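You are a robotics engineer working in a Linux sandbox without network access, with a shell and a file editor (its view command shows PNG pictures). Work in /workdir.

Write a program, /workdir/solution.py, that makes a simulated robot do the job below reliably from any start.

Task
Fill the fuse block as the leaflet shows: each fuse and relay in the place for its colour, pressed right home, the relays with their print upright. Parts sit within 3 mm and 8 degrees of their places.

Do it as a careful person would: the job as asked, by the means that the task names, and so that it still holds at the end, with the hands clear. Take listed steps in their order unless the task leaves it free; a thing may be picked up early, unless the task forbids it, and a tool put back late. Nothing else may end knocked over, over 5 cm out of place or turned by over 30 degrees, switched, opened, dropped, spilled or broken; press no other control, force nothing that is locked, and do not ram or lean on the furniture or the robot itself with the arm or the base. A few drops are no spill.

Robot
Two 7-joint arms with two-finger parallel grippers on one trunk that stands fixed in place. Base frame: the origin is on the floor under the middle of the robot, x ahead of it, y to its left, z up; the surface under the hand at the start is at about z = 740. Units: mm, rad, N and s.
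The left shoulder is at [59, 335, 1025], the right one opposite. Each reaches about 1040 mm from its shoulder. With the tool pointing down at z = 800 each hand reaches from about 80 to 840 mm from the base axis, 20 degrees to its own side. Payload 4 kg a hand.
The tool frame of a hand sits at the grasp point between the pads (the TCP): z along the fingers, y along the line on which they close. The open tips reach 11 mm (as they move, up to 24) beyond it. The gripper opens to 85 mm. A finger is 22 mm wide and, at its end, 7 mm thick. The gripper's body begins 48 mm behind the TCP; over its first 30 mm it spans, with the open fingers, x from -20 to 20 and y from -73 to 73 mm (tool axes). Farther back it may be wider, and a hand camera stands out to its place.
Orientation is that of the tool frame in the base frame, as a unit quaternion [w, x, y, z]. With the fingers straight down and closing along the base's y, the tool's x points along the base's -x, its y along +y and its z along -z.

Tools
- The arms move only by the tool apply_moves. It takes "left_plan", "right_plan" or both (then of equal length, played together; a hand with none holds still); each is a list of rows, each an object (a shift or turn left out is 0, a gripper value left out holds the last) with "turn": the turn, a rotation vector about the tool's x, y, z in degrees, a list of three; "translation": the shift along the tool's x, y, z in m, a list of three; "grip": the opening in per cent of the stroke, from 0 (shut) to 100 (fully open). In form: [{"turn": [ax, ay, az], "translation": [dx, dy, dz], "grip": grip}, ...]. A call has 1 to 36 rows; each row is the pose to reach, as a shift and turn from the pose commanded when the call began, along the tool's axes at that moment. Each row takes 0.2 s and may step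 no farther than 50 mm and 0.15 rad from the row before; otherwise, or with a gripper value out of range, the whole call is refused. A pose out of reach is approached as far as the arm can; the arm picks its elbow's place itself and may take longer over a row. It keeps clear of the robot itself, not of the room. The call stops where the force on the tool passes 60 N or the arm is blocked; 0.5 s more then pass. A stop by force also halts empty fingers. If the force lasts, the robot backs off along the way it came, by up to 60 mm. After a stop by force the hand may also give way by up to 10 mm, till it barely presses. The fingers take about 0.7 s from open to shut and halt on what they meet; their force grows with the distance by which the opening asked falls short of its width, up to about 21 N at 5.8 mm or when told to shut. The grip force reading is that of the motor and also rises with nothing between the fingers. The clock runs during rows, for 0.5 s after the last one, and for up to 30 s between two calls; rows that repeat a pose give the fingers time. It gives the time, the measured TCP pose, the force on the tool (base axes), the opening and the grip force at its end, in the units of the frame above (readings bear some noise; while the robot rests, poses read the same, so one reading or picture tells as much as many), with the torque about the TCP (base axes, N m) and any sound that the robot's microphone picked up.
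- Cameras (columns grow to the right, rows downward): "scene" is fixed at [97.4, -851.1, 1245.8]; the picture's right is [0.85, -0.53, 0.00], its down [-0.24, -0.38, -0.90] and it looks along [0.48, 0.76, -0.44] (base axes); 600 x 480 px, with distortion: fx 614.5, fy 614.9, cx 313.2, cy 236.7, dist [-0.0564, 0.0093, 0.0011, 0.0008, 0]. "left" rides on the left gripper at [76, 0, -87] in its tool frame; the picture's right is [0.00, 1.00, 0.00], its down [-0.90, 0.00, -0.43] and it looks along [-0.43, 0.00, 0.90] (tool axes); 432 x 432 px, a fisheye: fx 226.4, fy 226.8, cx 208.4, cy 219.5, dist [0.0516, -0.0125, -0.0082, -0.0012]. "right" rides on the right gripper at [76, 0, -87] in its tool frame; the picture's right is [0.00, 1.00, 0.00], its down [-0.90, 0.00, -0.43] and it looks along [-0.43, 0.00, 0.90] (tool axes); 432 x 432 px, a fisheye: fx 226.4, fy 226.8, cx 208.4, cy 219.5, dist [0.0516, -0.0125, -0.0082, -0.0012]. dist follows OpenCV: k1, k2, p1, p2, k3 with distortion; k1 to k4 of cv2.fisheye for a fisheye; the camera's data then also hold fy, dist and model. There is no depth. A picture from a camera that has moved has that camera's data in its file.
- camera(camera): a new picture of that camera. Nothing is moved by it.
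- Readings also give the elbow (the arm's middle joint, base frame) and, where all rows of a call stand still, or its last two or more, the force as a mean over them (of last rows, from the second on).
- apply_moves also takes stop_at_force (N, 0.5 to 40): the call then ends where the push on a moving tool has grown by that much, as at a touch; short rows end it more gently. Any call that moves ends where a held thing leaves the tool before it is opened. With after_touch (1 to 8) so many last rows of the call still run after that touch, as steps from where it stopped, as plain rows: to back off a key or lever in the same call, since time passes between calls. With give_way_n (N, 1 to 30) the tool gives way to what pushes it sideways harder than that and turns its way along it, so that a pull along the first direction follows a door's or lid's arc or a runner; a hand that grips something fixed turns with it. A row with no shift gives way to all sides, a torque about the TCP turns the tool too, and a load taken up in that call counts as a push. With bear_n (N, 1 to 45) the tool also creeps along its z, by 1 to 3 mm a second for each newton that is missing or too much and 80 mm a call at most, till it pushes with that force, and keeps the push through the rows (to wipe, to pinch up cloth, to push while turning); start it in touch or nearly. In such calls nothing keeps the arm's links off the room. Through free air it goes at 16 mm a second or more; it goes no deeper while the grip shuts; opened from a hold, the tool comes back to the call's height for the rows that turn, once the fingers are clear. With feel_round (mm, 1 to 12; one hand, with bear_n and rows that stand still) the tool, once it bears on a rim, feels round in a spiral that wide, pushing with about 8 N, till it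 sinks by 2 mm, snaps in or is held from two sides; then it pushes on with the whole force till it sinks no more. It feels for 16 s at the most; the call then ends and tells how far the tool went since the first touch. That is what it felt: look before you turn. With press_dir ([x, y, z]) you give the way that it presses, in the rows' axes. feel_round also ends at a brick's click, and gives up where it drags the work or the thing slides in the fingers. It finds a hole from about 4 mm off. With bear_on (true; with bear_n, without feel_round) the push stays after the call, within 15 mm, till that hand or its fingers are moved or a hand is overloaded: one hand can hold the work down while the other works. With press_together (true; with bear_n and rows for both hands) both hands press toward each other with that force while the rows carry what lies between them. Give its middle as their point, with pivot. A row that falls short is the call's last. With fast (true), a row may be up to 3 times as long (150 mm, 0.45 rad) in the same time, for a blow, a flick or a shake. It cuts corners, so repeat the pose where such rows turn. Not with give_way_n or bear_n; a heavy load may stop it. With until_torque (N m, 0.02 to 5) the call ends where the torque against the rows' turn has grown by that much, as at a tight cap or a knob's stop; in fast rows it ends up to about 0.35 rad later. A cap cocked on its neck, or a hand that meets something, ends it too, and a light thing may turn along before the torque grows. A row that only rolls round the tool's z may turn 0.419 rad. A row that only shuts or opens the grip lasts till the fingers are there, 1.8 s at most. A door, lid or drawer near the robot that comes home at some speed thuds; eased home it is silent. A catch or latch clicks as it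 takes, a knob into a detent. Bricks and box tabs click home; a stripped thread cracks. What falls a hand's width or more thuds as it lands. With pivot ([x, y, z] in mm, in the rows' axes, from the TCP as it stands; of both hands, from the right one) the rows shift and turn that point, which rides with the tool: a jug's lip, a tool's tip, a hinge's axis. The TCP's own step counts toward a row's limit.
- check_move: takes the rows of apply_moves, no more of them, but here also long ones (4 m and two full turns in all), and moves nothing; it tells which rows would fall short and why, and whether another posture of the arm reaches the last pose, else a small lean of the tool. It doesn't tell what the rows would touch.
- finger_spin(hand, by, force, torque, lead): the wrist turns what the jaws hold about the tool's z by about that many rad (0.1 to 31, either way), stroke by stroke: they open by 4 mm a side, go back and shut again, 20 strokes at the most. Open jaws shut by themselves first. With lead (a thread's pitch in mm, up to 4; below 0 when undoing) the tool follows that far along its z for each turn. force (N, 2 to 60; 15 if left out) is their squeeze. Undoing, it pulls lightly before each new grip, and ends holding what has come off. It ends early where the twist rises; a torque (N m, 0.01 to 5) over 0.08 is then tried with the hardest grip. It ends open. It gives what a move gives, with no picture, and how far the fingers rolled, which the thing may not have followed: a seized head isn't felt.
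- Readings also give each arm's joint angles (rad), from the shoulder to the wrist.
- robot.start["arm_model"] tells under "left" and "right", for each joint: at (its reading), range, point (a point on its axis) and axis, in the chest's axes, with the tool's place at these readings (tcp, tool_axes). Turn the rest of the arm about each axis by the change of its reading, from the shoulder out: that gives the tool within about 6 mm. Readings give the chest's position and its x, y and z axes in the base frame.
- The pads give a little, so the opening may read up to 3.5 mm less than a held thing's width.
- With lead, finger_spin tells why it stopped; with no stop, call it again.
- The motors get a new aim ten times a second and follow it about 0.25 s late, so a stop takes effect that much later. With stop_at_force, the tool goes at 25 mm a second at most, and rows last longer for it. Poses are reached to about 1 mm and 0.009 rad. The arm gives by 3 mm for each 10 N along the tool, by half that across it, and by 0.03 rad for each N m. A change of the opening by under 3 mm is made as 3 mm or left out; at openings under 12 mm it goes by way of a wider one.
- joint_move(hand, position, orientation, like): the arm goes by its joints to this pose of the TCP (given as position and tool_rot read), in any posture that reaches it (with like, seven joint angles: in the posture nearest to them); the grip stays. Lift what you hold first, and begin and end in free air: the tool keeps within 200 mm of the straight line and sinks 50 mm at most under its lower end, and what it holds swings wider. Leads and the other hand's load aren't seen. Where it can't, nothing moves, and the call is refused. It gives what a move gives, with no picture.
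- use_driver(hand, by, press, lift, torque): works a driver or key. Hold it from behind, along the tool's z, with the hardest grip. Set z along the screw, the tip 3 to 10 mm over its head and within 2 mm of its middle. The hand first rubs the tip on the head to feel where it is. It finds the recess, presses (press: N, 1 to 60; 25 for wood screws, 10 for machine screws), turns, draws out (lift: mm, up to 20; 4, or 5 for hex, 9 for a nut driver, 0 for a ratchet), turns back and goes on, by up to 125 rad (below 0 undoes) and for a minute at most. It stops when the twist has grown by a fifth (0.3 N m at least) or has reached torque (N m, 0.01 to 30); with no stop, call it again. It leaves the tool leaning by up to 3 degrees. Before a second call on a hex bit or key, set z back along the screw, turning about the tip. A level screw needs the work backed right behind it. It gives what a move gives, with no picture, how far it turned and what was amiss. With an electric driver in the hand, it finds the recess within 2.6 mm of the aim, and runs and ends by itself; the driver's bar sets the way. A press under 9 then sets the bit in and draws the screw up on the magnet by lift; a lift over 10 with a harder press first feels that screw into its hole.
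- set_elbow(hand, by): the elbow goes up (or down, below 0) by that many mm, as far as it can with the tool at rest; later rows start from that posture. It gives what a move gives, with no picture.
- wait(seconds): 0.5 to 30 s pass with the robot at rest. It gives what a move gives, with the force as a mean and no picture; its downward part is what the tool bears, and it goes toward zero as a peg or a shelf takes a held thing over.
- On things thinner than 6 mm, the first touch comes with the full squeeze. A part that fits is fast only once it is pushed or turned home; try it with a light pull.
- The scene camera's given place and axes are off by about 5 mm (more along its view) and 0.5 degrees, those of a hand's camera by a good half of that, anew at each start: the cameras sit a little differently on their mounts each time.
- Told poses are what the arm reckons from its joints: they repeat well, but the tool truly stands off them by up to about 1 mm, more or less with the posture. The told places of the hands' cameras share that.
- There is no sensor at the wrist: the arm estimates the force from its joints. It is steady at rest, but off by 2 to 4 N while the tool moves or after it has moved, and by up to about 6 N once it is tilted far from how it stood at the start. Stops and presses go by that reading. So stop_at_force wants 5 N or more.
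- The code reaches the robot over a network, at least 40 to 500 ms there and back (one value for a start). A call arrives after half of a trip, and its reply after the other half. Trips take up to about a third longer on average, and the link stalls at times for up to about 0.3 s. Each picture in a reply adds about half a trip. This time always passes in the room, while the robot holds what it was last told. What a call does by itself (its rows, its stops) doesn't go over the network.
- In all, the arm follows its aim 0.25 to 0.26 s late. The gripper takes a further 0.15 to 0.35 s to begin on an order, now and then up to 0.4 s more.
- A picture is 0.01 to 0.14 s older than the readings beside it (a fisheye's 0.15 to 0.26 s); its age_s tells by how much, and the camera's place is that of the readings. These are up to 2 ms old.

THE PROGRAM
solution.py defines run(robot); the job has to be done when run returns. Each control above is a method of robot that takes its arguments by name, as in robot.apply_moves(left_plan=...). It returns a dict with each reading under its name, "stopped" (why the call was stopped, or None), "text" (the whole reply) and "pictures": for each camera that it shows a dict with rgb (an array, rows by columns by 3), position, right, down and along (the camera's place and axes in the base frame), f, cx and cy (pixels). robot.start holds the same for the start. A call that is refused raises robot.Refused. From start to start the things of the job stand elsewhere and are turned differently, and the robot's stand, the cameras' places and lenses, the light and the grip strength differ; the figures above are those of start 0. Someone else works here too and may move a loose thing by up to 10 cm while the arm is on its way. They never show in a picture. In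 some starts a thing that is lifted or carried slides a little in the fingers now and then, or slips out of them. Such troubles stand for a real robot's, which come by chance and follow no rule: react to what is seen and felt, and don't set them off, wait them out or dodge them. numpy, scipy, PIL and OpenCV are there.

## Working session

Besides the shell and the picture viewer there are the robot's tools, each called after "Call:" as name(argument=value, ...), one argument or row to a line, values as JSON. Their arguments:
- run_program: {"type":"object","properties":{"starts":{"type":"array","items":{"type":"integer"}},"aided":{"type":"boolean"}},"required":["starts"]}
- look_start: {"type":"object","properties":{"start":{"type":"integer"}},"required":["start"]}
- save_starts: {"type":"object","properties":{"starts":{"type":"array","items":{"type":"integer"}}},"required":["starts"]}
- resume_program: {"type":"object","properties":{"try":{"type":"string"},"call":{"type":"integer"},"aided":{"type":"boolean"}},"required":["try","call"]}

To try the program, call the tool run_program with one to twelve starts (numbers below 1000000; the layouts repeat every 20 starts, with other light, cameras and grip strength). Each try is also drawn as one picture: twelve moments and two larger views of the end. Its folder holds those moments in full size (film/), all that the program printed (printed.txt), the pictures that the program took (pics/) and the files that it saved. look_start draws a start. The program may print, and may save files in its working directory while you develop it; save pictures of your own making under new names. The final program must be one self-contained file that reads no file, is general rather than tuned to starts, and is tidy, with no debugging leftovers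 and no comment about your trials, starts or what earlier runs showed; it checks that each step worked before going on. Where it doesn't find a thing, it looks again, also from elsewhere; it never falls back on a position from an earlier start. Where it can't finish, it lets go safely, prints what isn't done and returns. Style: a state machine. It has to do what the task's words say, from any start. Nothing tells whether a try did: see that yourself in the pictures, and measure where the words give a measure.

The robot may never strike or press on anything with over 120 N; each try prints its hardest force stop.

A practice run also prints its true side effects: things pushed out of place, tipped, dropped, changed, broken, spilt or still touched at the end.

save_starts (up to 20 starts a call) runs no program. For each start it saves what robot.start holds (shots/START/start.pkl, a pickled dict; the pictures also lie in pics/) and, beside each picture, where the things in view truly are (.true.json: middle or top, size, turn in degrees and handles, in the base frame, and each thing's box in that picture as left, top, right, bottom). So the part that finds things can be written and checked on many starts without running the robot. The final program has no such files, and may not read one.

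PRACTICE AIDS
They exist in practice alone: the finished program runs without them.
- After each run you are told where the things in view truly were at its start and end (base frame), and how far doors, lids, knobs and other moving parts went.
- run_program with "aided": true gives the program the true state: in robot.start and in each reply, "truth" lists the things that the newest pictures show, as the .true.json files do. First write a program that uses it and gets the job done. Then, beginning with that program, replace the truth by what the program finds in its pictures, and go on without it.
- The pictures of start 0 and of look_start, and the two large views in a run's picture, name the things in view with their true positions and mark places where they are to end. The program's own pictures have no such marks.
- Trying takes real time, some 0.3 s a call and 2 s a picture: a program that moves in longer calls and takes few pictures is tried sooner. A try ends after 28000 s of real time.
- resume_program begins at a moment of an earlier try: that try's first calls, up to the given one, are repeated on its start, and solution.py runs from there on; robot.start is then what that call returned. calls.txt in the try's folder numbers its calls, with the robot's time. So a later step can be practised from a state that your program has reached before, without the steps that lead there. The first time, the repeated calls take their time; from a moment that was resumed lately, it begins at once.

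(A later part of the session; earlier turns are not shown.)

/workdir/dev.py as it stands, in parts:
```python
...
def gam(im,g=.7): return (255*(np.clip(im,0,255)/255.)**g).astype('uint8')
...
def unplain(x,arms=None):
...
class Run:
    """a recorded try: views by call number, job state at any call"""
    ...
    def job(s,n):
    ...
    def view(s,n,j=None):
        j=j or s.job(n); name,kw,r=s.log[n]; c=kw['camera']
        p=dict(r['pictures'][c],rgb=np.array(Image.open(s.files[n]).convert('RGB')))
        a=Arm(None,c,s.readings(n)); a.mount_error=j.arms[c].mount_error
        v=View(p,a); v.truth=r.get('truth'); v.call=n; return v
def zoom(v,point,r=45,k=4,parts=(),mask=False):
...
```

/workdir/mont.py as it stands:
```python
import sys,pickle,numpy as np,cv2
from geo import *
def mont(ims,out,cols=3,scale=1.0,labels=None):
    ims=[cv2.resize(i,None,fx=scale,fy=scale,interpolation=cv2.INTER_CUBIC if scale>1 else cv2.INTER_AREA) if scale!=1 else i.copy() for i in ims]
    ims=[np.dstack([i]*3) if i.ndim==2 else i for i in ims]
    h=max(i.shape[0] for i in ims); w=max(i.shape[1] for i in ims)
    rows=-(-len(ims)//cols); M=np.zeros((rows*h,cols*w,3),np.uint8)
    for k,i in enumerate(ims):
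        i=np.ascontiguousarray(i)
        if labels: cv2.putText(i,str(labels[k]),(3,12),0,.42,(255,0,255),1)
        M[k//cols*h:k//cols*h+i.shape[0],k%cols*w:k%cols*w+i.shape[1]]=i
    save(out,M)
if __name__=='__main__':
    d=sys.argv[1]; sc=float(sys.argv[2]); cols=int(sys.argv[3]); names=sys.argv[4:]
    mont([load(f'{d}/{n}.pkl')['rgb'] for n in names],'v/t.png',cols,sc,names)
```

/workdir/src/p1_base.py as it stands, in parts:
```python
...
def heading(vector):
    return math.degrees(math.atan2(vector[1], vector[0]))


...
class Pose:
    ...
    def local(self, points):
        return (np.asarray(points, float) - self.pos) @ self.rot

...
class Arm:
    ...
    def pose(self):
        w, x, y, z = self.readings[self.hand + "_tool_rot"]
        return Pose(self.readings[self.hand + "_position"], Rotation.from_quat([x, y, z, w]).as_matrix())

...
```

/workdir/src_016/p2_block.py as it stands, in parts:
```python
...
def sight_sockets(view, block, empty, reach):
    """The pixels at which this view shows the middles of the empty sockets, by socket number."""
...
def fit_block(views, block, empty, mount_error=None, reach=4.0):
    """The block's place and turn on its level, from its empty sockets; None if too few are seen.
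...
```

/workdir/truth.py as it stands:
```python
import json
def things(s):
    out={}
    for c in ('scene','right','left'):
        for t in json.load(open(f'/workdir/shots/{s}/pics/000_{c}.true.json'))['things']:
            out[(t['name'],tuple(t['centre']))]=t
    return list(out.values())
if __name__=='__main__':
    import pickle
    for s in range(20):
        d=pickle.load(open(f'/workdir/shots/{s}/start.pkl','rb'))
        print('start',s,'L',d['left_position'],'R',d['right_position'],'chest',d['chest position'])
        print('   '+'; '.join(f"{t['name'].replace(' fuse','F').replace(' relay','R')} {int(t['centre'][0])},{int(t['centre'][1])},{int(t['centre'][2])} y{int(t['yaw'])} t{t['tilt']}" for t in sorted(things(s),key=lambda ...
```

```bash
cd /workdir; export OMP_NUM_THREADS=1 OPENBLAS_NUM_THREADS=1; (timeout 500 python3 t36.py 015_start9 015_start1 014_start2 014_start3 014_start7 014_start19 015_start10 015_start11 > v/a.txt 2>&1 &  timeout 500 python3 t36.py 015_start13 015_start15 015_start16 015_start5 016_start0 016_start4 016_start6 016_start8 016_start12 016_start14 > v/b.txt 2>&1; wait); cat v/a.txt v/b.txt
```

```text
015_start9 14 26s fits 14 stands 4 mean 1.61 false None | 
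015_start1 14 22s fits 14 stands 4 mean 1.82 false None | 
014_start2 14 19s fits 15 stands 4 mean 1.72 false ('green fuse', np.float64(0.63)) | green fuse d1.4 a0 s1.02 t0
014_start3 14 22s fits 14 stands 4 mean 1.92 false None | 
014_start7 14 28s fits 14 stands 4 mean 1.77 false None | red fuse d0.7 a0 s1.07 t0
014_start19 14 23s fits 14 stands 4 mean 1.85 false None | 
015_start10 14 22s fits 14 stands 4 mean 1.65 false None | red fuse d0.8 a0 s1.05 t0
015_start11 14 27s fits 15 stands 4 mean 1.78 false ('green fuse', np.float64(0.58)) | green fuse d1.9 a0 s1.07 t0
015_start13 14 27s fits 14 stands 4 mean 1.91 false None | 
015_start15 14 24s fits 14 stands 4 mean 1.99 false None | 
015_start16 14 20s fits 14 stands 4 mean 1.91 false None | 
015_start5 14 23s fits 14 stands 4 mean 1.95 false None | 
016_start0 14 29s fits 14 stands 4 mean 1.79 false None | 
016_start4 14 21s fits 14 stands 4 mean 1.84 false None | 
016_start6 14 23s fits 14 stands 4 mean 1.85 false None | 
016_start8 14 22s fits 14 stands 4 mean 1.94 false None | 
016_start12 14 21s fits 14 stands 4 mean 1.95 false None | 
016_start14 14 26s fits 14 stands 4 mean 1.83 false None | 
```

```bash
cd /workdir; cat tr.sh; for s in 4 8 12 14 0; do echo == $s; cat runs/016_start$s/printed.txt | cut -c1-200; done; grep -v '^   ' runs/016_start4/notes.txt | cut -c1-170 | sed -n 1,75p
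```

```text
#!/bin/bash
# tr.sh folder pattern before after
grep -n -B${3:-8} -A${4:-3} -E "$2" /workdir/runs/$1/notes.txt | sed 's/the commanded pose is now the measured one//; s/apply //; s/stopped in row/row/; s/the force on the tool changed by as much as was asked/TOUCH/; s/the commanded pose now lie.*//' | cut -c1-${5:-230}
== 4
to fill: 2 yellow, 8 yellow, 0 green, 10 green, 3 orange, 7 orange, 4 red, 9 red, 1 blue, 11 blue, 6 grey, 12 grey, 5 white, 13 white
hand_over: the part has slipped out of the fingers
pick: the fingers shut to 0.0 mm on the yellow fuse
approach: the red fuse isn't where it was
approach: the red fuse isn't where it was
approach: the red fuse isn't where it was
approach: the red fuse isn't where it was
no grey relay is known that can be taken
done: every socket is filled
calls 976 sim 2198.4 real 4272 cpu 443
== 8
calibrate: the right camera shows too few sockets
to fill: 2 yellow, 8 yellow, 0 green, 10 green, 3 orange, 7 orange, 4 red, 9 red, 1 blue, 11 blue, 6 grey, 12 grey, 5 white, 13 white
done: every socket is filled
calls 675 sim 1445.2 real 3121 cpu 182
== 12
read_leaflet: the leaflet couldn't be read
to fill: 2 yellow, 8 yellow, 0 green, 10 green, 3 orange, 7 orange, 4 red, 9 red, 1 blue, 11 blue, 6 grey, 12 grey, 5 white, 13 white
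done: every socket is filled
calls 691 sim 1481.7 real 3015 cpu 185
== 14
to fill: 2 yellow, 8 yellow, 0 green, 10 green, 3 orange, 7 orange, 4 red, 9 red, 1 blue, 11 blue, 6 grey, 12 grey, 5 white, 13 white
approach: the green fuse isn't where it was
drag: the red fuse wasn't felt
done: every socket is filled
calls 662 sim 1451.2 real 3099 cpu 250
== 0
to fill: 2 yellow, 8 yellow, 0 green, 10 green, 3 orange, 7 orange, 4 red, 9 red, 1 blue, 11 blue, 6 grey, 12 grey, 5 white, 13 white
hand_over: the part has slipped out of the fingers
insert: the part has slipped out of the fingers
done: every socket is filled
calls 721 sim 1507.2 real 3174 cpu 211
find_block t0 n0 
calibrate t20.8 n7 
read_leaflet t33.5 n17 
calibrate t47.9 n25 
survey t78.4 n38 
choose t172.9 n87 
approach t172.9 n87 yellow s2 at [433.9 -56.1 744.6] pins [10. -3. -1.] sc 2.20 pass right cost 1.3 op 41.0 h -16
pick t216.3 n93 yellow s2 at [434.8 -56.2 744.6] pins [10. -3. -1.] sc 2.68 pass right cost 1.3 op 41.0 h -16
hand_over t222.8 n96 yellow s2 at [434.8 -56.2 744.6] pins [10. -3. -1.] sc 2.68 held [-6.  -0.  20.2] [57.  0.  3.]
inspect t246.4 n109 yellow s2 at [434.8 -56.2 744.6] pins [10. -3. -1.] sc 2.68 held [-0.3 -0.  19.5] [-0. -0. 57.]
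insert t248.2 n112 yellow s2 at [434.8 -56.2 744.6] pins [10. -3. -1.] sc 2.68 held [-0.3 -0.  19.5] [-0. -0. 57.]
verify t271.9 n122 yellow s2 at [434.8 -56.2 744.6] pins [10. -3. -1.] sc 2.68
seated 2 1.73
choose t271.9 n123 
approach t271.9 n123 yellow s8 at [400.7 150.2 744.6] pins [ 5. -8. -1.] sc 2.03 pass left cost 2.1 op 41.0 h -58
pick t284.7 n129 yellow s8 at [400.6 149.1 744.6] pins [ 5. -8. -1.] sc 2.74 pass left cost 1.8 op 41.0 h -58
hand_over t290.6 n132 yellow s8 at [400.6 149.1 744.6] pins [ 5. -8. -1.] sc 2.74 held [-5.9 -0.  20.8] [57.  0.  3.]
TROUBLE the part has slipped out of the fingers
recover t299.1 n135 yellow s8 at [400.6 149.1 744.6] pins [ 5. -8. -1.] sc 2.74 held [-5.9 -0.  20.8] [57.  0.  3.]
search t301.4 n137 yellow s8 at [400.6 149.1 744.6] pins [ 5. -8. -1.] sc 2.74
choose t320.1 n151 
approach t320.1 n151 yellow s8 at [473.9  -4.7 744.6] pins [ 3. 10. -1.] sc 2.47 pass right cost 2.1 op 41.0 h 75
pick t362.5 n157 yellow s8 at [474.   -4.7 744.6] pins [ 3. 10. -1.] sc 1.21 pass right cost 2.1 op 41.0 h 75
TROUBLE the fingers shut to 0.0 mm on the yellow fuse
recover t367.4 n159 yellow s8 at [474.   -4.7 744.6] pins [ 3. 10. -1.] sc 1.21
search t370.4 n161 yellow s8 at [474.   -4.7 744.6] pins [ 3. 10. -1.] sc 1.21
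choose t391.7 n175 
approach t391.7 n175 yellow s8 at [402.9 -25.2 744.6] pins [ 3. 10. -1.] sc 2.37 pass right cost 1.3 op 41.0 h 74
pick t434.1 n181 yellow s8 at [402.8 -25.3 744.6] pins [ 3. 10. -1.] sc 2.70 pass right cost 1.3 op 41.0 h 74
hand_over t440.1 n184 yellow s8 at [402.8 -25.3 744.6] pins [ 3. 10. -1.] sc 2.70 held [-5.9 -0.  20.3] [57. -0.  3.]
inspect t465.9 n197 yellow s8 at [402.8 -25.3 744.6] pins [ 3. 10. -1.] sc 2.70 held [ 0.4 -0.  18.9] [-0. -0. 57.]
insert t467.6 n200 yellow s8 at [402.8 -25.3 744.6] pins [ 3. 10. -1.] sc 2.70 held [ 0.4 -0.  18.9] [-0. -0. 57.]
verify t490.7 n210 yellow s8 at [402.8 -25.3 744.6] pins [ 3. 10. -1.] sc 2.70
seated 8 1.68
choose t490.7 n211 
approach t490.7 n211 green s10 at [407.2 246.4 744.6] pins [-6.  8. -1.] sc 2.16 pass left cost 1.3 op 41.0 h 124
pick t506.3 n217 green s10 at [406.1 246.4 744.6] pins [-6.  8. -1.] sc 2.61 pass left cost 1.3 op 41.0 h 125
hand_over t512.6 n220 green s10 at [406.1 246.4 744.6] pins [-6.  8. -1.] sc 2.61 held [-6.  -0.  20.2] [57.  0.  3.]
inspect t535.8 n232 green s10 at [406.1 246.4 744.6] pins [-6.  8. -1.] sc 2.61 held [ 0.3  0.  19.2] [ 0.  0. 57.]
insert t537.5 n235 green s10 at [406.1 246.4 744.6] pins [-6.  8. -1.] sc 2.61 held [ 0.3  0.  19.2] [ 0.  0. 57.]
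verify t559.5 n245 green s10 at [406.1 246.4 744.6] pins [-6.  8. -1.] sc 2.61
seated 10 1.23
choose t559.5 n246 
approach t559.5 n246 green s0 at [545.9 146.4 744.6] pins [ -2. -10.  -1.] sc 2.33 drag left cost 16.9 op 0.0 h -12
drag t574.4 n253 green s0 at [545.2 145.9 744.6] pins [ -2. -10.  -1.] sc 2.29 drag left cost 16.9 op 0.0 h -12
choose t588.2 n257 
approach t588.2 n257 green s0 at [545.3 241.9 744.6] pins [ -2. -10.  -1.] sc 2.29 drag left cost 12.7 op 0.0 h -12
drag t597.8 n262 green s0 at [546.4 239.  744.6] pins [ -2. -10.  -1.] sc 2.13 drag left cost 12.7 op 0.0 h -12
choose t608.9 n266 
approach t608.9 n266 green s0 at [546.5 295.  744.6] pins [ -2. -10.  -1.] sc 2.13 pass left cost 1.8 op 41.0 h -102
pick t622.0 n273 green s0 at [546.2 292.  744.6] pins [ -2. -10.  -1.] sc 2.54 pass left cost 2.1 op 41.0 h -102
hand_over t628.4 n276 green s0 at [546.2 292.  744.6] pins [ -2. -10.  -1.] sc 2.54 held [ 3.1  0.  20.4] [57.  0.  3.]
inspect t658.0 n290 green s0 at [546.2 292.  744.6] pins [ -2. -10.  -1.] sc 2.54 held [-0.1  0.  19.5] [-0. -0. 57.]
insert t659.8 n293 green s0 at [546.2 292.  744.6] pins [ -2. -10.  -1.] sc 2.54 held [-0.1  0.  19.5] [-0. -0. 57.]
verify t682.4 n303 green s0 at [546.2 292.  744.6] pins [ -2. -10.  -1.] sc 2.54
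seated 0 1.13
choose t682.4 n304 
approach t682.4 n304 orange s3 at [590.  180.1 771.9] pins [  0.  -0. -10.] sc 1.47 insert left cost 0.3 op 20.0 h -0
pick t698.4 n311 orange s3 at [590.8 180.1 771.9] pins [ -0.   0. -10.] sc 1.68 insert left cost 0.3 op 20.0 h 3
insert t704.7 n314 orange s3 at [590.8 180.1 771.9] pins [ -0.   0. -10.] sc 1.68 held [-0.   0.  19.3] [-0. -0. 57.]
verify t716.1 n319 orange s3 at [590.8 180.1 771.9] pins [ -0.   0. -10.] sc 1.68
seated 3 1.63
choose t716.1 n320 
approach t716.1 n320 orange s7 at [406.2  80.4 744.6] pins [ -2. -10.  -1.] sc 2.38 pass left cost 1.3 op 41.0 h -101
pick t729.0 n326 orange s7 at [404.5  79.  744.6] pins [ -2. -10.  -1.] sc 2.73 pass left cost 1.3 op 41.0 h -100
hand_over t736.1 n329 orange s7 at [404.5  79.  744.6] pins [ -2. -10.  -1.] sc 2.73 held [-6.  -0.  20.3] [57. -0.  3.]
inspect t763.2 n343 orange s7 at [404.5  79.  744.6] pins [ -2. -10.  -1.] sc 2.73 held [ 0.1 -0.  19.7] [-0.  0. 57.]
insert t765.0 n346 orange s7 at [404.5  79.  744.6] pins [ -2. -10.  -1.] sc 2.73 held [ 0.1 -0.  19.7] [-0.  0. 57.]
verify t788.3 n356 orange s7 at [404.5  79.  744.6] pins [ -2. -10.  -1.] sc 2.73
seated 7 1.69
choose t788.3 n357 
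approach t788.3 n357 red s4 at [549.5 184.  744.6] pins [-10.  -2.  -1.] sc 1.88 pass left cost 1.4 op 41.0 h -171
TROUBLE the red fuse isn't where it was
recover t808.3 n363 red s4 at [549.5 184.  744.6] pins [-10.  -2.  -1.] sc 1.88
search t811.9 n364 red s4 at [549.5 184.  744.6] pins [-10.  -2.  -1.] sc 1.88
```

```bash
cd /workdir; grep -v '^   ' runs/016_start4/notes.txt | cut -c1-150 | sed -n 72,175p | grep -v -E '^(seated|verify|inspect|insert|recover|choose)'; python3 - <<'E'
from dev import *
r=Run('016_start4')
seen={}
for n,(name,kw,x) in enumerate(r.log):
    for t in x.get('truth') or []:
        if t['name'].split()[-1] in ('fuse','relay') and t['name'].split()[0] in('red','grey','yellow','green'):
            k=(t['name'],tuple(np.round(np.array(t['centre'])/6)))
            if k not in seen and (t['centre'][2]<790): seen[k]=1; print(n,x.get('time'),t['name'],t['centre'],t['yaw'],t['tilt'])
E
```

```text
approach t788.3 n357 red s4 at [549.5 184.  744.6] pins [-10.  -2.  -1.] sc 1.88 pass left cost 1.4 op 41.0 h -171
TROUBLE the red fuse isn't where it was
search t811.9 n364 red s4 at [549.5 184.  744.6] pins [-10.  -2.  -1.] sc 1.88
approach t834.0 n377 red s4 at [554.7 317.1 744.6] pins [-10.   3.  -1.] sc 2.17 pass left cost 1.4 op 41.0 h 165
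pick t879.3 n383 red s4 at [554.1 317.1 744.6] pins [-10.   3.  -1.] sc 2.69 pass left cost 1.4 op 41.0 h 164
hand_over t885.2 n386 red s4 at [554.1 317.1 744.6] pins [-10.   3.  -1.] sc 2.69 held [-6.3 -0.  19.7] [57.  0.  3.]
approach t932.4 n414 red s9 at [556.5  53.3 746.5] pins [-8. -6. -0.] sc 2.22 pass left cost 4.0 op 41.0 h -144
drag t965.3 n423 red s9 at [556.5  52.5 744.6] pins [-8. -6. -1.] sc 2.82 drag left cost 13.8 op 0.0 h 38
approach t979.0 n427 red s9 at [468.5  52.6 744.6] pins [-8. -6. -1.] sc 2.82 pass left cost 1.4 op 41.0 h -142
TROUBLE the red fuse isn't where it was
search t997.3 n434 red s9 at [468.5  52.6 744.6] pins [-8. -6. -1.] sc 2.82
approach t1017.2 n447 red s9 at [554.2  51.2 744.6] pins [-9. -5. -1.] sc 2.54 drag left cost 14.0 op 0.0 h 30
drag t1051.5 n453 red s9 at [554.2  51.  747. ] pins [-8. -5. -2.] sc 2.19 drag left cost 13.1 op 0.0 h 30
approach t1065.0 n457 red s9 at [466.2  51.  747. ] pins [-8. -5. -2.] sc 2.19 pass left cost 2.6 op 41.0 h -150
TROUBLE the red fuse isn't where it was
search t1082.2 n464 red s9 at [466.2  51.  747. ] pins [-8. -5. -2.] sc 2.19
approach t1103.9 n477 red s9 at [553.3  49.8 744.6] pins [-8. -5. -1.] sc 2.44 drag left cost 13.3 op 0.0 h 32
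drag t1138.9 n483 red s9 at [553.   49.9 746.6] pins [-8. -5. -2.] sc 2.06 drag left cost 12.6 op 0.0 h 32
approach t1148.9 n487 red s9 at [553.   81.9 746.6] pins [-8. -5. -2.] sc 2.06 pass left cost 2.1 op 41.0 h -148
TROUBLE the red fuse isn't where it was
search t1168.0 n494 red s9 at [553.   81.9 746.6] pins [-8. -5. -2.] sc 2.06
approach t1189.7 n507 red s9 at [549.2  60.7 754.8] pins [-9. -4. -0.] sc 1.48 shift left cost 6.3 op 20.0 h 25
pick t1219.0 n513 red s9 at [548.4  60.8 754.8] pins [-9. -5. -0.] sc 1.68 shift left cost 6.3 op 20.0 h 27
lay_down t1225.6 n516 red s9 at [548.4  60.8 754.8] pins [-9. -5. -0.] sc 1.68 held [ 5.8  0.  19.7] [-57.   0.  -0.]
search t1247.0 n524 red s9 at [ 459.  -120.4  755.6] pins [10.  0. -0.] sc 1.68
approach t1279.2 n538 red s9 at [ 459.4 -127.4  754.8] pins [10. -0.  0.] sc 1.77 shift right cost 6.2 op 20.0 h -1
pick t1305.0 n543 red s9 at [ 459.2 -127.3  754.8] pins [10. -1.  0.] sc 1.68 shift right cost 6.2 op 20.0 h -4
lay_down t1310.8 n546 red s9 at [ 459.2 -127.3  754.8] pins [10. -1.  0.] sc 1.68 held [-6.4  0.  19. ] [57. -0. -0.]
search t1323.9 n553 red s9 at [ 459.4 -120.8  755.2] pins [10.  0. -0.] sc 1.68
approach t1343.5 n567 red s9 at [459.  -99.1 744.6] pins [10. -0. -1.] sc 2.65 pass right cost 1.2 op 41.0 h -1
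pick t1381.5 n572 red s9 at [459.2 -99.1 744.6] pins [10. -0. -1.] sc 2.60 pass right cost 1.2 op 41.0 h -1
hand_over t1387.5 n575 red s9 at [459.2 -99.1 744.6] pins [10. -0. -1.] sc 2.60 held [-5.4  0.  20.1] [57.  0.  3.]
approach t1440.3 n602 blue s11 at [605.  324.7 744.6] pins [10.  1. -1.] sc 2.28 pass left cost 1.3 op 41.0 h 5
pick t1449.9 n607 blue s11 at [605.4 325.1 744.6] pins [10.  1. -1.] sc 2.72 pass left cost 1.3 op 41.0 h 5
hand_over t1456.5 n610 blue s11 at [605.4 325.1 744.6] pins [10.  1. -1.] sc 2.72 held [-5.5  0.  19.9] [57.  0.  3.]
approach t1504.6 n637 blue s1 at [445.7 176.4 744.6] pins [ 1. 10. -1.] sc 1.61 drag left cost 12.3 op 0.0 h -8
drag t1519.1 n644 blue s1 at [446.9 176.3 744.6] pins [ 1. 10. -1.] sc 2.24 drag left cost 12.4 op 0.0 h -8
approach t1529.2 n648 blue s1 at [419.2 192.3 744.6] pins [ 1. 10. -1.] sc 2.24 pass left cost 1.3 op 41.0 h 82
pick t1542.9 n655 blue s1 at [420.3 191.7 744.6] pins [ 1. 10. -1.] sc 2.67 pass left cost 1.3 op 41.0 h 83
hand_over t1548.8 n658 blue s1 at [420.3 191.7 744.6] pins [ 1. 10. -1.] sc 2.67 held [-6.7  0.  20. ] [57.  0.  3.]
approach t1593.9 n685 grey s6 at [ 735.8 -411.8  754.3] pins [-10.  -2.  -0.] sc 1.70 drag right cost 12.2 op 0.0 h 14
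drag t1605.2 n690 grey s6 at [ 735.6 -412.1  754.3] pins [-10.  -2.  -0.] sc 1.31 drag right cost 12.2 op 0.0 h 13
approach t1614.3 n694 grey s6 at [ 743.4 -426.1  754.3] pins [-10.  -2.  -0.] sc 1.31 shift right cost 6.4 op 40.0 h 13
pick t1623.4 n699 grey s6 at [ 744.8 -426.1  754.3] pins [-10.  -2.  -0.] sc 1.58 shift right cost 6.4 op 40.0 h 13
lay_down t1629.4 n702 grey s6 at [ 744.8 -426.1  754.3] pins [-10.  -2.  -0.] sc 1.58 held [ 5.8 -0.  19.3] [-57.   0.  -0.]
approach t1645.3 n708 grey s6 at [ 459.  -120.9  754.4] pins [10.  0.  0.] sc 1.58 pass left cost 1.3 op 40.0 h 0
pick t1674.8 n716 grey s6 at [ 460.5 -121.2  754.3] pins [10. -0. -0.] sc 1.65 pass left cost 1.3 op 40.0 h -0
hand_over t1680.7 n719 grey s6 at [ 460.5 -121.2  754.3] pins [10. -0. -0.] sc 1.65 held [-6.1 -0.  18.6] [57. -0. -0.]
rolls [ 85.  70. 115.  58.]
survey t1735.7 n747 grey s12 at [ 551.4 -229.8  786.9] pins [  0.   0. -10.] sc 1.65
approach t1808.4 n797 grey s12 at [ 445.8 -423.2  754.3] pins [  0. -10.   0.] sc 1.34 drag right cost 12.3 op 0.0 h 2
drag t1829.2 n802 grey s12 at [ 444.7 -422.8  755.5] pins [  0. -10.  -1.] sc 1.75 drag right cost 12.3 op 0.0 h 1
approach t1838.2 n806 grey s12 at [ 424.  -410.8  755.5] pins [  0. -10.  -1.] sc 1.75 shift right cost 6.3 op 40.0 h -89
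pick t1851.5 n813 grey s12 at [ 424.9 -411.2  754.3] pins [  0. -10.  -0.] sc 1.77 shift right cost 6.3 op 40.0 h -89
lay_down t1857.6 n816 grey s12 at [ 424.9 -411.2  754.3] pins [  0. -10.  -0.] sc 1.77 held [-5.7 -0.  18.9] [57. -0. -0.]
approach t1868.7 n822 grey s12 at [ 458.5 -120.6  754.5] pins [10. -0.  0.] sc 1.77 pass left cost 1.3 op 40.0 h -0
pick t1882.1 n828 grey s12 at [ 458.1 -120.7  754.3] pins [10.  0. -0.] sc 1.59 pass left cost 1.3 op 40.0 h 1
hand_over t1888.0 n831 grey s12 at [ 458.1 -120.7  754.3] pins [10.  0. -0.] sc 1.59 held [-6.7 -0.  18.9] [57. -0.  0.]
rolls [ 86.  73. 115.  59.]
0 0.0 yellow fuse [404.0, 145.0, 744.0] -58.0 87
0 0.0 red fuse [551.0, 50.0, 747.0] 140.0 87
0 0.0 green fuse [403.0, 252.0, 744.0] 124.0 87
0 0.0 green fuse [543.0, 140.0, 744.0] -102.0 87
0 0.0 yellow fuse [440.0, -58.0, 744.0] -16.0 87
0 0.0 red fuse [543.0, 183.0, 744.0] -171.0 87
0 0.0 grey relay [444.0, -429.0, 754.0] -88.0 90
0 0.0 grey relay [729.0, -413.0, 754.0] -167.0 90
96 222.8 yellow fuse [440.0, -58.0, 789.0] -16.0 87
120 269.0 yellow fuse [550.0, -64.0, 778.0] -90.0 1
132 290.6 yellow fuse [401.0, 143.0, 789.0] -59.0 87
135 299.1 yellow fuse [474.0, 1.0, 744.0] 75.0 87
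155 359.0 yellow fuse [445.0, -7.0, 744.0] 74.0 87
156 None yellow fuse [407.0, -18.0, 744.0] 73.0 87
157 362.5 yellow fuse [403.0, -19.0, 744.0] 73.0 87
184 440.1 yellow fuse [405.0, -20.0, 789.0] 75.0 87
208 487.7 yellow fuse [608.0, -33.0, 778.0] -90.0 1
220 512.6 green fuse [403.0, 251.0, 789.0] 123.0 87
243 556.5 green fuse [608.0, -95.0, 778.0] 90.0 0
254 577.8 green fuse [544.0, 140.0, 744.0] -102.0 87
255 585.4 green fuse [546.0, 231.0, 744.0] -159.0 90
255 585.4 red fuse [544.0, 264.0, 744.0] 168.0 87
256 587.0 green fuse [545.0, 233.0, 744.0] -102.0 87
264 606.1 green fuse [546.0, 284.0, 744.0] -103.0 90
264 606.1 red fuse [551.0, 316.0, 744.0] 168.0 87
265 607.7 green fuse [545.0, 286.0, 744.0] -102.0 87
276 628.4 green fuse [544.0, 286.0, 789.0] -104.0 87
301 679.5 green fuse [550.0, -2.0, 778.0] 90.0 1
386 885.2 red fuse [549.0, 318.0, 789.0] 164.0 87
411 929.4 red fuse [550.0, -126.0, 778.0] 90.0 0
455 1062.3 red fuse [548.0, 47.0, 746.0] -164.0 76
485 1146.1 red fuse [547.0, 53.0, 754.0] 122.0 89
486 1147.7 red fuse [544.0, 58.0, 755.0] 116.0 90
515 1224.0 red fuse [543.0, 59.0, 755.0] 117.0 90
521 1241.9 red fuse [464.0, -120.0, 784.0] -90.0 90
522 1244.3 red fuse [465.0, -121.0, 755.0] -90.0 90
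524 1247.0 red fuse [464.0, -128.0, 755.0] -91.0 90
551 1321.2 red fuse [464.0, -120.0, 755.0] -90.0 90
553 1323.9 red fuse [464.0, -99.0, 744.0] -1.0 87
575 1387.5 red fuse [464.0, -100.0, 789.0] -1.0 87
599 1437.3 red fuse [608.0, -64.0, 778.0] -90.0 1
692 1611.6 grey relay [739.0, -427.0, 754.0] -165.0 90
705 1640.2 grey relay [466.0, -121.0, 783.0] 144.0 90
706 1642.6 grey relay [466.0, -121.0, 754.0] 122.0 90
744 1732.8 grey relay [550.0, -230.0, 782.0] 90.0 0
804 1835.5 grey relay [426.0, -418.0, 754.0] -179.0 90
819 1863.5 grey relay [464.0, -121.0, 784.0] 105.0 90
820 1865.9 grey relay [464.0, -121.0, 754.0] 81.0 90
856 1931.2 grey relay [608.0, -176.0, 782.0] 90.0 0
```

```bash
cd /workdir; ./tr.sh 016_start4 'n423 |n453 |n483 ' 0 6 200; python3 - <<'E'
from dev import *
r=Run('016_start4')
ims=[]
for n in r.files:
    if 414<n<424 or 428<n<434 or 447<n<454:
        j=r.job(n); v=r.view(n,j); print(n)
        ims.append(zoom(v,np.array([556,52,745.]),70,3))
print(j.block.pos, heading(j.block.rot[:,0]), j.block.local([556.5,52.5,744.6]))
mont(ims,'v/t.png',3,1,None)
E
```

```text
509:drag t965.3 n423 red s9 at [556.5  52.5 744.6] pins [-8. -6. -1.] sc 2.82 drag left cost 13.8 op 0.0 h 38
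510-   [424] l 12 stop_at_force t 968.5 p [556.8, 52.9, 776.3] F [0.8, -0.6, 0.9] op 0.0 q [0.52, 0.89, 0.02, 1.38, -0.02, 0.87, -1.15] row 12 (left hand): TOUCH; 
511-   [425] l 32 bear_n t 976.2 p [473.7, 51.6, 764.0] F [7.4, -0.7, 9.8] op 0.0 q [0.61, 0.79, 0.03, 1.68, -0.03, 0.65, -1.22] 
512-   [426] l 4 t 977.8 p [468.5, 53.2, 812.1] F [1.7, 0.0, -0.6] op 0.0 q [0.61, 0.7, 0.03, 1.66, -0.03, 0.78, -1.22] 
513-   [427] l 2 t 979.0 p [468.7, 52.2, 832.2] F [1.0, 0.6, -0.8] op 0.0 q [0.62, 0.67, 0.04, 1.64, -0.03, 0.83, -1.22] 
514-choose t979.0 n427 
515-approach t979.0 n427 red s9 at [468.5  52.6 744.6] pins [-8. -6. -1.] sc 2.82 pass left cost 1.4 op 41.0 h -142
--
547:drag t1051.5 n453 red s9 at [554.2  51.  747. ] pins [-8. -5. -2.] sc 2.19 drag left cost 13.1 op 0.0 h 30
548-   [454] l 12 stop_at_force t 1055.1 p [555.2, 52.1, 776.9] F [1.8, 1.9, 1.6] op 0.0 q [0.52, 0.89, 0.01, 1.38, -0.01, 0.87, -1.02] row 12 (left hand): TOUCH; 
549-   [455] l 32 bear_n t 1062.3 p [472.2, 49.9, 764.0] F [6.1, -0.3, 10.9] op 0.0 q [0.61, 0.79, 0.02, 1.68, -0.03, 0.66, -1.09] 
550-   [456] l 4 t 1063.9 p [466.2, 51.1, 811.2] F [1.4, -0.7, -0.6] op 0.0 q [0.61, 0.7, 0.02, 1.66, -0.03, 0.78, -1.1] 
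551-   [457] l 2 t 1065.0 p [467.0, 52.4, 832.0] F [0.5, -0.8, -1.6] op 0.0 q [0.61, 0.67, 0.03, 1.64, -0.02, 0.83, -1.09] 
552-choose t1065.0 n457 
553-approach t1065.0 n457 red s9 at [466.2  51.  747. ] pins [-8. -5. -2.] sc 2.19 pass left cost 2.6 op 41.0 h -150
--
585:drag t1138.9 n483 red s9 at [553.   49.9 746.6] pins [-8. -5. -2.] sc 2.06 drag left cost 12.6 op 0.0 h 32
586-   [484] l 12 stop_at_force t 1142.7 p [554.1, 51.6, 776.6] F [1.4, 0.8, 0.6] op 0.0 q [0.53, 0.89, 0.03, 1.39, -0.03, 0.86, -1.05] row 12 (left hand): TOUCH; 
587-   [485] l 13 bear_n t 1146.1 p [552.9, 82.3, 765.4] F [1.3, -0.8, 0.4] op 0.0 q [0.47, 0.88, 0.02, 1.45, -0.03, 0.81, -0.99] 
588-   [486] l 4 t 1147.7 p [553.0, 81.6, 817.5] F [2.7, -0.6, -0.2] op 0.0 q [0.48, 0.8, 0.03, 1.42, -0.03, 0.92, -1.0] 
589-   [487] l 2 t 1148.9 p [553.9, 84.2, 830.8] F [2.3, 0.5, 0.3] op 0.0 q [0.48, 0.78, 0.03, 1.41, -0.03, 0.95, -0.99] 
590-choose t1148.9 n487 
591-approach t1148.9 n487 red s9 at [553.   81.9 746.6] pins [-8. -5. -2.] sc 2.06 pass left cost 2.1 op 41.0 h -148
418
420
431
433
450
452
[ 578.95 -120.53  774.35] -0.04003299577903421 [-22.57 173.02 -29.75]
```

View /workdir/v/t.png

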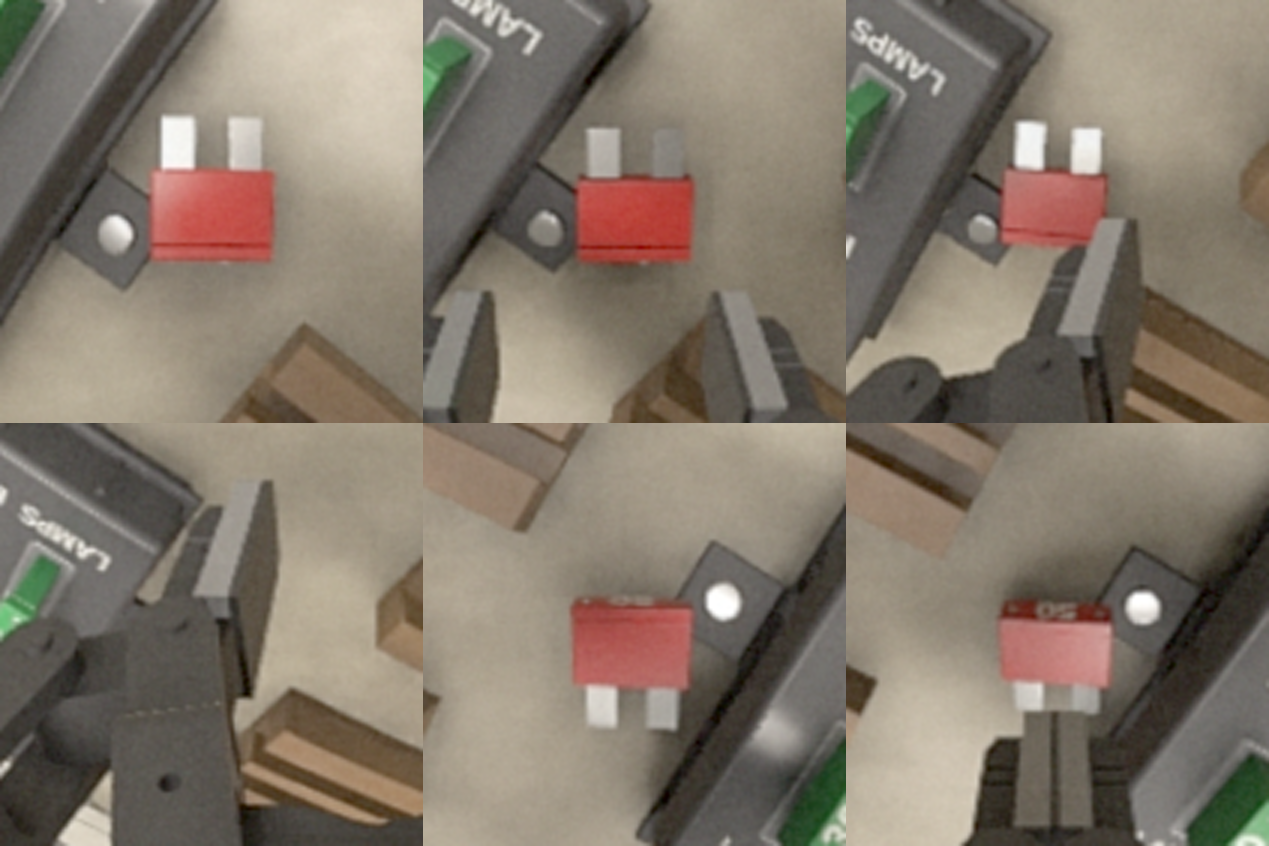

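```bash
cd /workdir; python3 - <<'E'
from dev import *
r=Run('016_start4')
last=None
for name,n,snap in r.states:
    P=[(str(p),tuple(np.round(p.pose.pos).astype(int).tolist()),round(float(p.score),2)) for p in unplain(snap['parts']) if p.kind=='relay']
    if P!=last: print(name,n,P); last=P
E
for s in 8 12; do grep -v '^   ' runs/016_start$s/notes.txt | cut -c1-150 | head -12; done; ./tr.sh 016_start14 'TROUBLE' 10 1 200
```

```text
find_block 0 []
choose 87 [('grey relay', (736, -412, 754), 1.7), ('white relay', (451, -304, 754), 1.43), ('grey relay', (446, -423, 754), 1.35), ('white relay', (557, -498, 754), 1.34)]
choose 151 [('grey relay', (736, -412, 754), 1.7), ('white relay', (451, -304, 754), 1.43), ('grey relay', (555, -180, 763), 1.4), ('white relay', (557, -498, 754), 1.34)]
choose 538 [('grey relay', (736, -412, 754), 1.7), ('white relay', (451, -304, 754), 1.43), ('white relay', (557, -498, 754), 1.34), ('grey relay', (551, -232, 766), 1.15)]
choose 567 [('grey relay', (736, -412, 754), 1.7), ('white relay', (451, -304, 754), 1.43), ('white relay', (557, -498, 754), 1.34), ('grey relay', (550, -231, 769), 1.15)]
drag 690 [('grey relay', (736, -412, 754), 1.31), ('white relay', (451, -304, 754), 1.43), ('white relay', (557, -498, 754), 1.34), ('grey relay', (550, -231, 769), 1.15)]
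choose 694 [('grey relay', (743, -426, 754), 1.31), ('white relay', (451, -304, 754), 1.43), ('white relay', (557, -498, 754), 1.34), ('grey relay', (550, -231, 769), 1.15)]
pick 699 [('grey relay', (745, -426, 754), 1.58), ('white relay', (451, -304, 754), 1.43), ('white relay', (557, -498, 754), 1.34), ('grey relay', (550, -231, 769), 1.15)]
lay_down 702 [('white relay', (451, -304, 754), 1.43), ('white relay', (557, -498, 754), 1.34), ('grey relay', (550, -231, 769), 1.15)]
choose 708 [('white relay', (451, -304, 754), 1.43), ('white relay', (557, -498, 754), 1.34), ('grey relay', (550, -231, 769), 1.15), ('grey relay', (459, -121, 754), 1.58)]
pick 716 [('white relay', (451, -304, 754), 1.43), ('white relay', (557, -498, 754), 1.34), ('grey relay', (550, -231, 769), 1.15), ('grey relay', (460, -121, 754), 1.65)]
hand_over 719 [('white relay', (451, -304, 754), 1.43), ('white relay', (557, -498, 754), 1.34), ('grey relay', (550, -231, 769), 1.15)]
choose 797 [('white relay', (451, -305, 754), 1.41), ('grey relay', (446, -423, 754), 1.34), ('white relay', (557, -498, 754), 1.32)]
drag 802 [('white relay', (451, -305, 754), 1.41), ('grey relay', (445, -423, 755), 1.75), ('white relay', (557, -498, 754), 1.32)]
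choose 806 [('white relay', (451, -305, 754), 1.41), ('grey relay', (424, -411, 755), 1.75), ('white relay', (557, -498, 754), 1.32)]
pick 813 [('white relay', (451, -305, 754), 1.41), ('grey relay', (425, -411, 754), 1.77), ('white relay', (557, -498, 754), 1.32)]
lay_down 816 [('white relay', (451, -305, 754), 1.41), ('white relay', (557, -498, 754), 1.32)]
choose 822 [('white relay', (451, -305, 754), 1.41), ('white relay', (557, -498, 754), 1.32), ('grey relay', (459, -121, 755), 1.77)]
pick 828 [('white relay', (451, -305, 754), 1.41), ('white relay', (557, -498, 754), 1.32), ('grey relay', (458, -121, 754), 1.59)]
hand_over 831 [('white relay', (451, -305, 754), 1.41), ('white relay', (557, -498, 754), 1.32)]
pick 865 [('white relay', (451, -305, 754), 1.8), ('white relay', (557, -498, 754), 1.32)]
lay_down 868 [('white relay', (557, -498, 754), 1.32)]
choose 874 [('white relay', (557, -498, 754), 1.32), ('white relay', (459, -121, 755), 1.8)]
pick 882 [('white relay', (557, -498, 754), 1.32), ('white relay', (460, -121, 754), 1.77)]
hand_over 885 [('white relay', (557, -498, 754), 1.32)]
pick 918 [('white relay', (557, -498, 754), 1.75)]
lay_down 921 []
choose 927 [('white relay', (459, -120, 757), 1.75)]
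pick 935 [('white relay', (460, -121, 754), 1.69)]
hand_over 938 []
find_block t0 n0 
calibrate t21.8 n8 
TROUBLE the right camera shows too few sockets
recover t35.8 n18 
find_block t35.8 n18 
calibrate t54.5 n26 
read_leaflet t68.4 n36 
calibrate t84.0 n44 
survey t112.5 n57 
choose t209.7 n106 
approach t209.7 n106 yellow s2 at [393.5 242.7 744.2] pins [10.  0. -1.] sc 2.35 pass left cost 1.2 op 41.0 h 1
pick t248.8 n111 yellow s2 at [393.3 243.1 744.2] pins [10.  0. -1.] sc 2.67 pass left cost 1.2 op 41.0 h 1
find_block t0 n0 
calibrate t20.8 n7 
read_leaflet t34.7 n17 
TROUBLE the leaflet couldn't be read
recover t63.0 n33 
find_block t63.0 n33 
calibrate t83.7 n41 
read_leaflet t97.7 n51 
calibrate t113.6 n59 
survey t151.1 n72 
choose t284.5 n121 
approach t284.5 n121 yellow s2 at [395.9 134.4 745.4] pins [ 6.  8. -1.] sc 2.24 pass left cost 1.3 op 41.0 h 55
223-   [190] l 12 stop_at_force t 406.3 p [494.6, 260.4, 775.2] F [-0.5, -1.1, 3.7] op 0.0 q [0.15, 0.69, -0.01, 1.87, 0.02, 0.57, -0.13] row 12 (left hand): TOUCH; 
224-   [191] l 34 bear_n t 413.9 p [402.5, 260.9, 764.0] F [2.7, -0.3, 9.0] op 0.0 q [0.2, 0.61, -0.0, 2.19, 0.02, 0.34, -0.17] 
225-   [192] l 4 t 415.5 p [399.0, 260.4, 815.6] F [-0.8, -1.2, 1.1] op 0.0 q [0.19, 0.47, -0.01, 2.15, 0.02, 0.51, -0.17] 
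226-   [193] l 2 t 416.6 p [399.3, 260.9, 830.3] F [0.3, -1.9, 0.4] op 0.0 q [0.17, 0.44, -0.02, 2.14, 0.01, 0.56, -0.14] 
227-choose t416.6 n193 
228-approach t416.6 n193 green s10 at [399.  260.8 744.5] pins [-10.   1.  -1.] sc 2.30 drag left cost 12.2 op 0.0 h -3
229-   [194] l 5 t 419.9 p [344.5, 264.6, 831.1] F [-1.6, -1.5, 0.8] op 0.0 q [0.19, 0.36, -0.03, 2.3, 0.01, 0.48, -0.17] 
230-   [195] camera left
231-   [196] l 3 t 422.4 p [399.3, 261.1, 822.8] F [-0.1, -0.2, 0.7] op 0.0 q [0.17, 0.46, -0.03, 2.15, 0.01, 0.54, -0.15] 
232-   [197] camera left
233:TROUBLE the green fuse isn't where it was
234-recover t422.4 n197 green s10 at [399.  260.8 744.5] pins [-10.   1.  -1.] sc 2.30
--
419-approach t748.3 n346 red s9 at [538.  362.  744.5] pins [ -2. -10.  -1.] sc 2.44 drag left cost 12.3 op 0.0 h 79
420-   [347] r 13 t 752.9 p [348.0, -329.2, 884.0] F [1.0, 0.9, 1.4] op 17.6 q [0.07, 0.21, 0.07, 2.24, -0.01, 0.69, 0.02] 
421-   [348] joint l 0 t 757.0 p [524.0, 308.0, 860.0] F [-2.3, -0.1, 0.3] op 37.8 q [0.06, 0.58, 0.03, 1.72, -0.02, 0.85, -1.4] 
422-   [349] l 3 t 758.4 p [526.9, 308.2, 830.0] F [-1.9, -0.9, 2.2] op 0.0 q [0.07, 0.63, 0.03, 1.74, -0.02, 0.77, -1.39] 
423-   [350] camera left
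424-   [351] l 3 t 760.2 p [537.7, 362.2, 822.6] F [-0.9, -1.6, 1.0] op 0.0 q [-0.05, 0.66, 0.03, 1.71, -0.03, 0.77, -1.28] 
425-   [352] camera left
426-   [353] l 2 t 764.7 p [537.7, 362.5, 813.1] F [-2.7, 0.1, 2.6] op 0.0 q [-0.05, 0.68, 0.04, 1.71, -0.03, 0.75, -1.28] 
427-drag t764.7 n353 red s9 at [538.  362.5 744.5] pins [ -2. -10.  -1.] sc 2.31 drag left cost 12.3 op 0.0 h 79
428-   [354] l 12 stop_at_force t 768.0 p [537.7, 362.3, 766.4] F [-0.6, 0.8, 1.5] op 0.0 q [-0.05, 0.76, 0.04, 1.74, -0.04, 0.64, -1.27] 
429:TROUBLE the red fuse wasn't felt
430-recover t768.0 n354 red s9 at [538.  362.5 744.5] pins [ -2. -10.  -1.] sc 2.31
```

```bash
cd /workdir; python3 - <<'E'
from dev import *
r=Run('016_start14')
seen={}
for n,(name,kw,x) in enumerate(r.log[:380]):
    for t in x.get('truth') or []:
        if t['name'].split()[-1] in ('fuse','relay') and t['name'].split()[0] in('red','green'):
            k=(t['name'],tuple(np.round(np.array(t['centre'])/6)))
            if k not in seen and (t['centre'][2]<770): seen[k]=1; print(n,x.get('time'),t['name'],t['centre'],t['yaw'],t['tilt'])
r=Run('016_start8')
for a,b in ((8,18),(26,36)):
    j=r.job(a+1); print(j.block.pos,heading(j.block.rot[:,0]), j.arms['right'].mount_error)
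    V=[r.view(n,j) for n in r.files if a<n<=b]
    print([len(sight_sockets(v,j.block,range(14),12)) for v in V])
    f=fit_block(V,j.block,range(14),np.zeros(6),12); print(f and (f[0].pos,heading(f[0].rot[:,0]),f[1]))
j=r.job(60); print(j.blocks['right'].pos,heading(j.blocks['right'].rot[:,0]))
print([t for t in r.log[0][2]['truth'] if 'block' in t['name']][:1])
mont([gam(r.view(n).rgb) for n in r.files if n<18],'v/t.png',4,.8,None)
E
./tr.sh 016_start8 'TROUBLE' 20 1 200
```

```text
0 0.0 red fuse [307.0, 118.0, 744.0] -68.0 87
0 0.0 green fuse [390.0, 452.0, 765.0] 90.0 0
0 0.0 green fuse [490.0, 261.0, 747.0] 87.0 90
0 0.0 red fuse [537.0, 355.0, 744.0] -101.0 87
191 413.9 green fuse [469.0, 265.0, 744.0] 176.0 87
218 482.9 green fuse [440.0, 265.0, 744.0] 177.0 88
354 768.0 red fuse [551.0, 405.0, 744.0] -101.0 87
378 827.8 red fuse [553.0, 404.0, 744.0] -100.0 87
[ 576.47 -120.85  781.35] 0.012502655790231552 [0. 0. 0. 0. 0. 0.]
[3, 4, 5, 0, 0]
None
[ 576.85 -122.19  773.95] 0.0885279406962113 [0. 0. 0. 0. 0. 0.]
[8, 10, 9, 3, 8]
(array([ 577.53, -118.83,  773.95]), 0.03384967080429385, array([-2.59,  1.83, -8.51, -0.24,  0.54,  0.21]))
[ 577.26 -118.81  773.95] 0.10169735959424112
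[]
1-find_block t0 n0 
2-   [1] camera left
3-   [2] camera right
4-   [3] joint r 0 t 12.7 p [512.1, -148.7, 913.7] F [-1.8, -0.4, 0.1] op 85.3 q [0.38, 0.54, -0.0, 1.57, 0.01, 1.03, -0.38] 
5-   [4] camera right
6-   [5] r 5 t 16.9 p [576.4, -204.0, 824.1] F [-2.8, -0.2, 1.2] op 0.0 q [0.24, 0.75, 0.0, 1.5, -0.0, 0.89, -0.23] 
7-   [6] r 12 stop_at_force t 19.5 p [577.1, -204.5, 805.0] F [-0.7, -1.6, 4.2] op 0.0 q [0.22, 0.78, -0.01, 1.53, -0.01, 0.82, -0.21] row 10 (right hand): TOUCH; 
8-   [7] r 3 t 20.8 p [576.5, -204.1, 837.4] F [-2.3, -0.7, 0.8] op 0.0 q [0.24, 0.73, 0.0, 1.49, -0.0, 0.92, -0.23] 
9-   [8] r 2 t 21.8 p [576.9, -204.4, 844.9] F [-2.1, -1.0, -0.6] op 0.0 q [0.24, 0.73, 0.01, 1.48, 0.0, 0.95, -0.24] 
10-calibrate t21.8 n8 
11-   [9] r 5 t 23.5 p [516.1, -180.3, 851.5] F [-1.4, -0.4, -0.4] op 85.3 q [0.32, 0.62, 0.0, 1.68, 0.0, 0.85, -0.32] 
12-   [10] camera right
13-   [11] r 5 t 25.4 p [516.3, -110.1, 911.5] F [-2.2, -0.3, -0.2] op 85.3 q [0.45, 0.58, 0.0, 1.5, 0.01, 1.06, -0.45] 
14-   [12] camera right
15-   [13] joint r 0 t 31.8 p [576.4, -220.9, 921.0] F [-2.0, 1.5, 0.0] op 85.3 q [0.2, 0.62, -0.0, 1.4, 0.0, 1.12, 1.36] 
16-   [14] camera right
17-   [15] r 4 t 33.6 p [575.9, -250.5, 861.2] F [-1.4, 0.5, 0.9] op 85.3 q [0.14, 0.68, -0.01, 1.5, 0.01, 0.96, 1.42] 
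18-   [16] camera right
19-   [17] r 6 t 35.8 p [566.2, -150.6, 856.1] F [-1.5, 1.0, 0.5] op 85.3 q [0.34, 0.72, 0.01, 1.45, -0.01, 0.98, 1.24] 
20-   [18] camera right
21:TROUBLE the right camera shows too few sockets
22-recover t35.8 n18 
```

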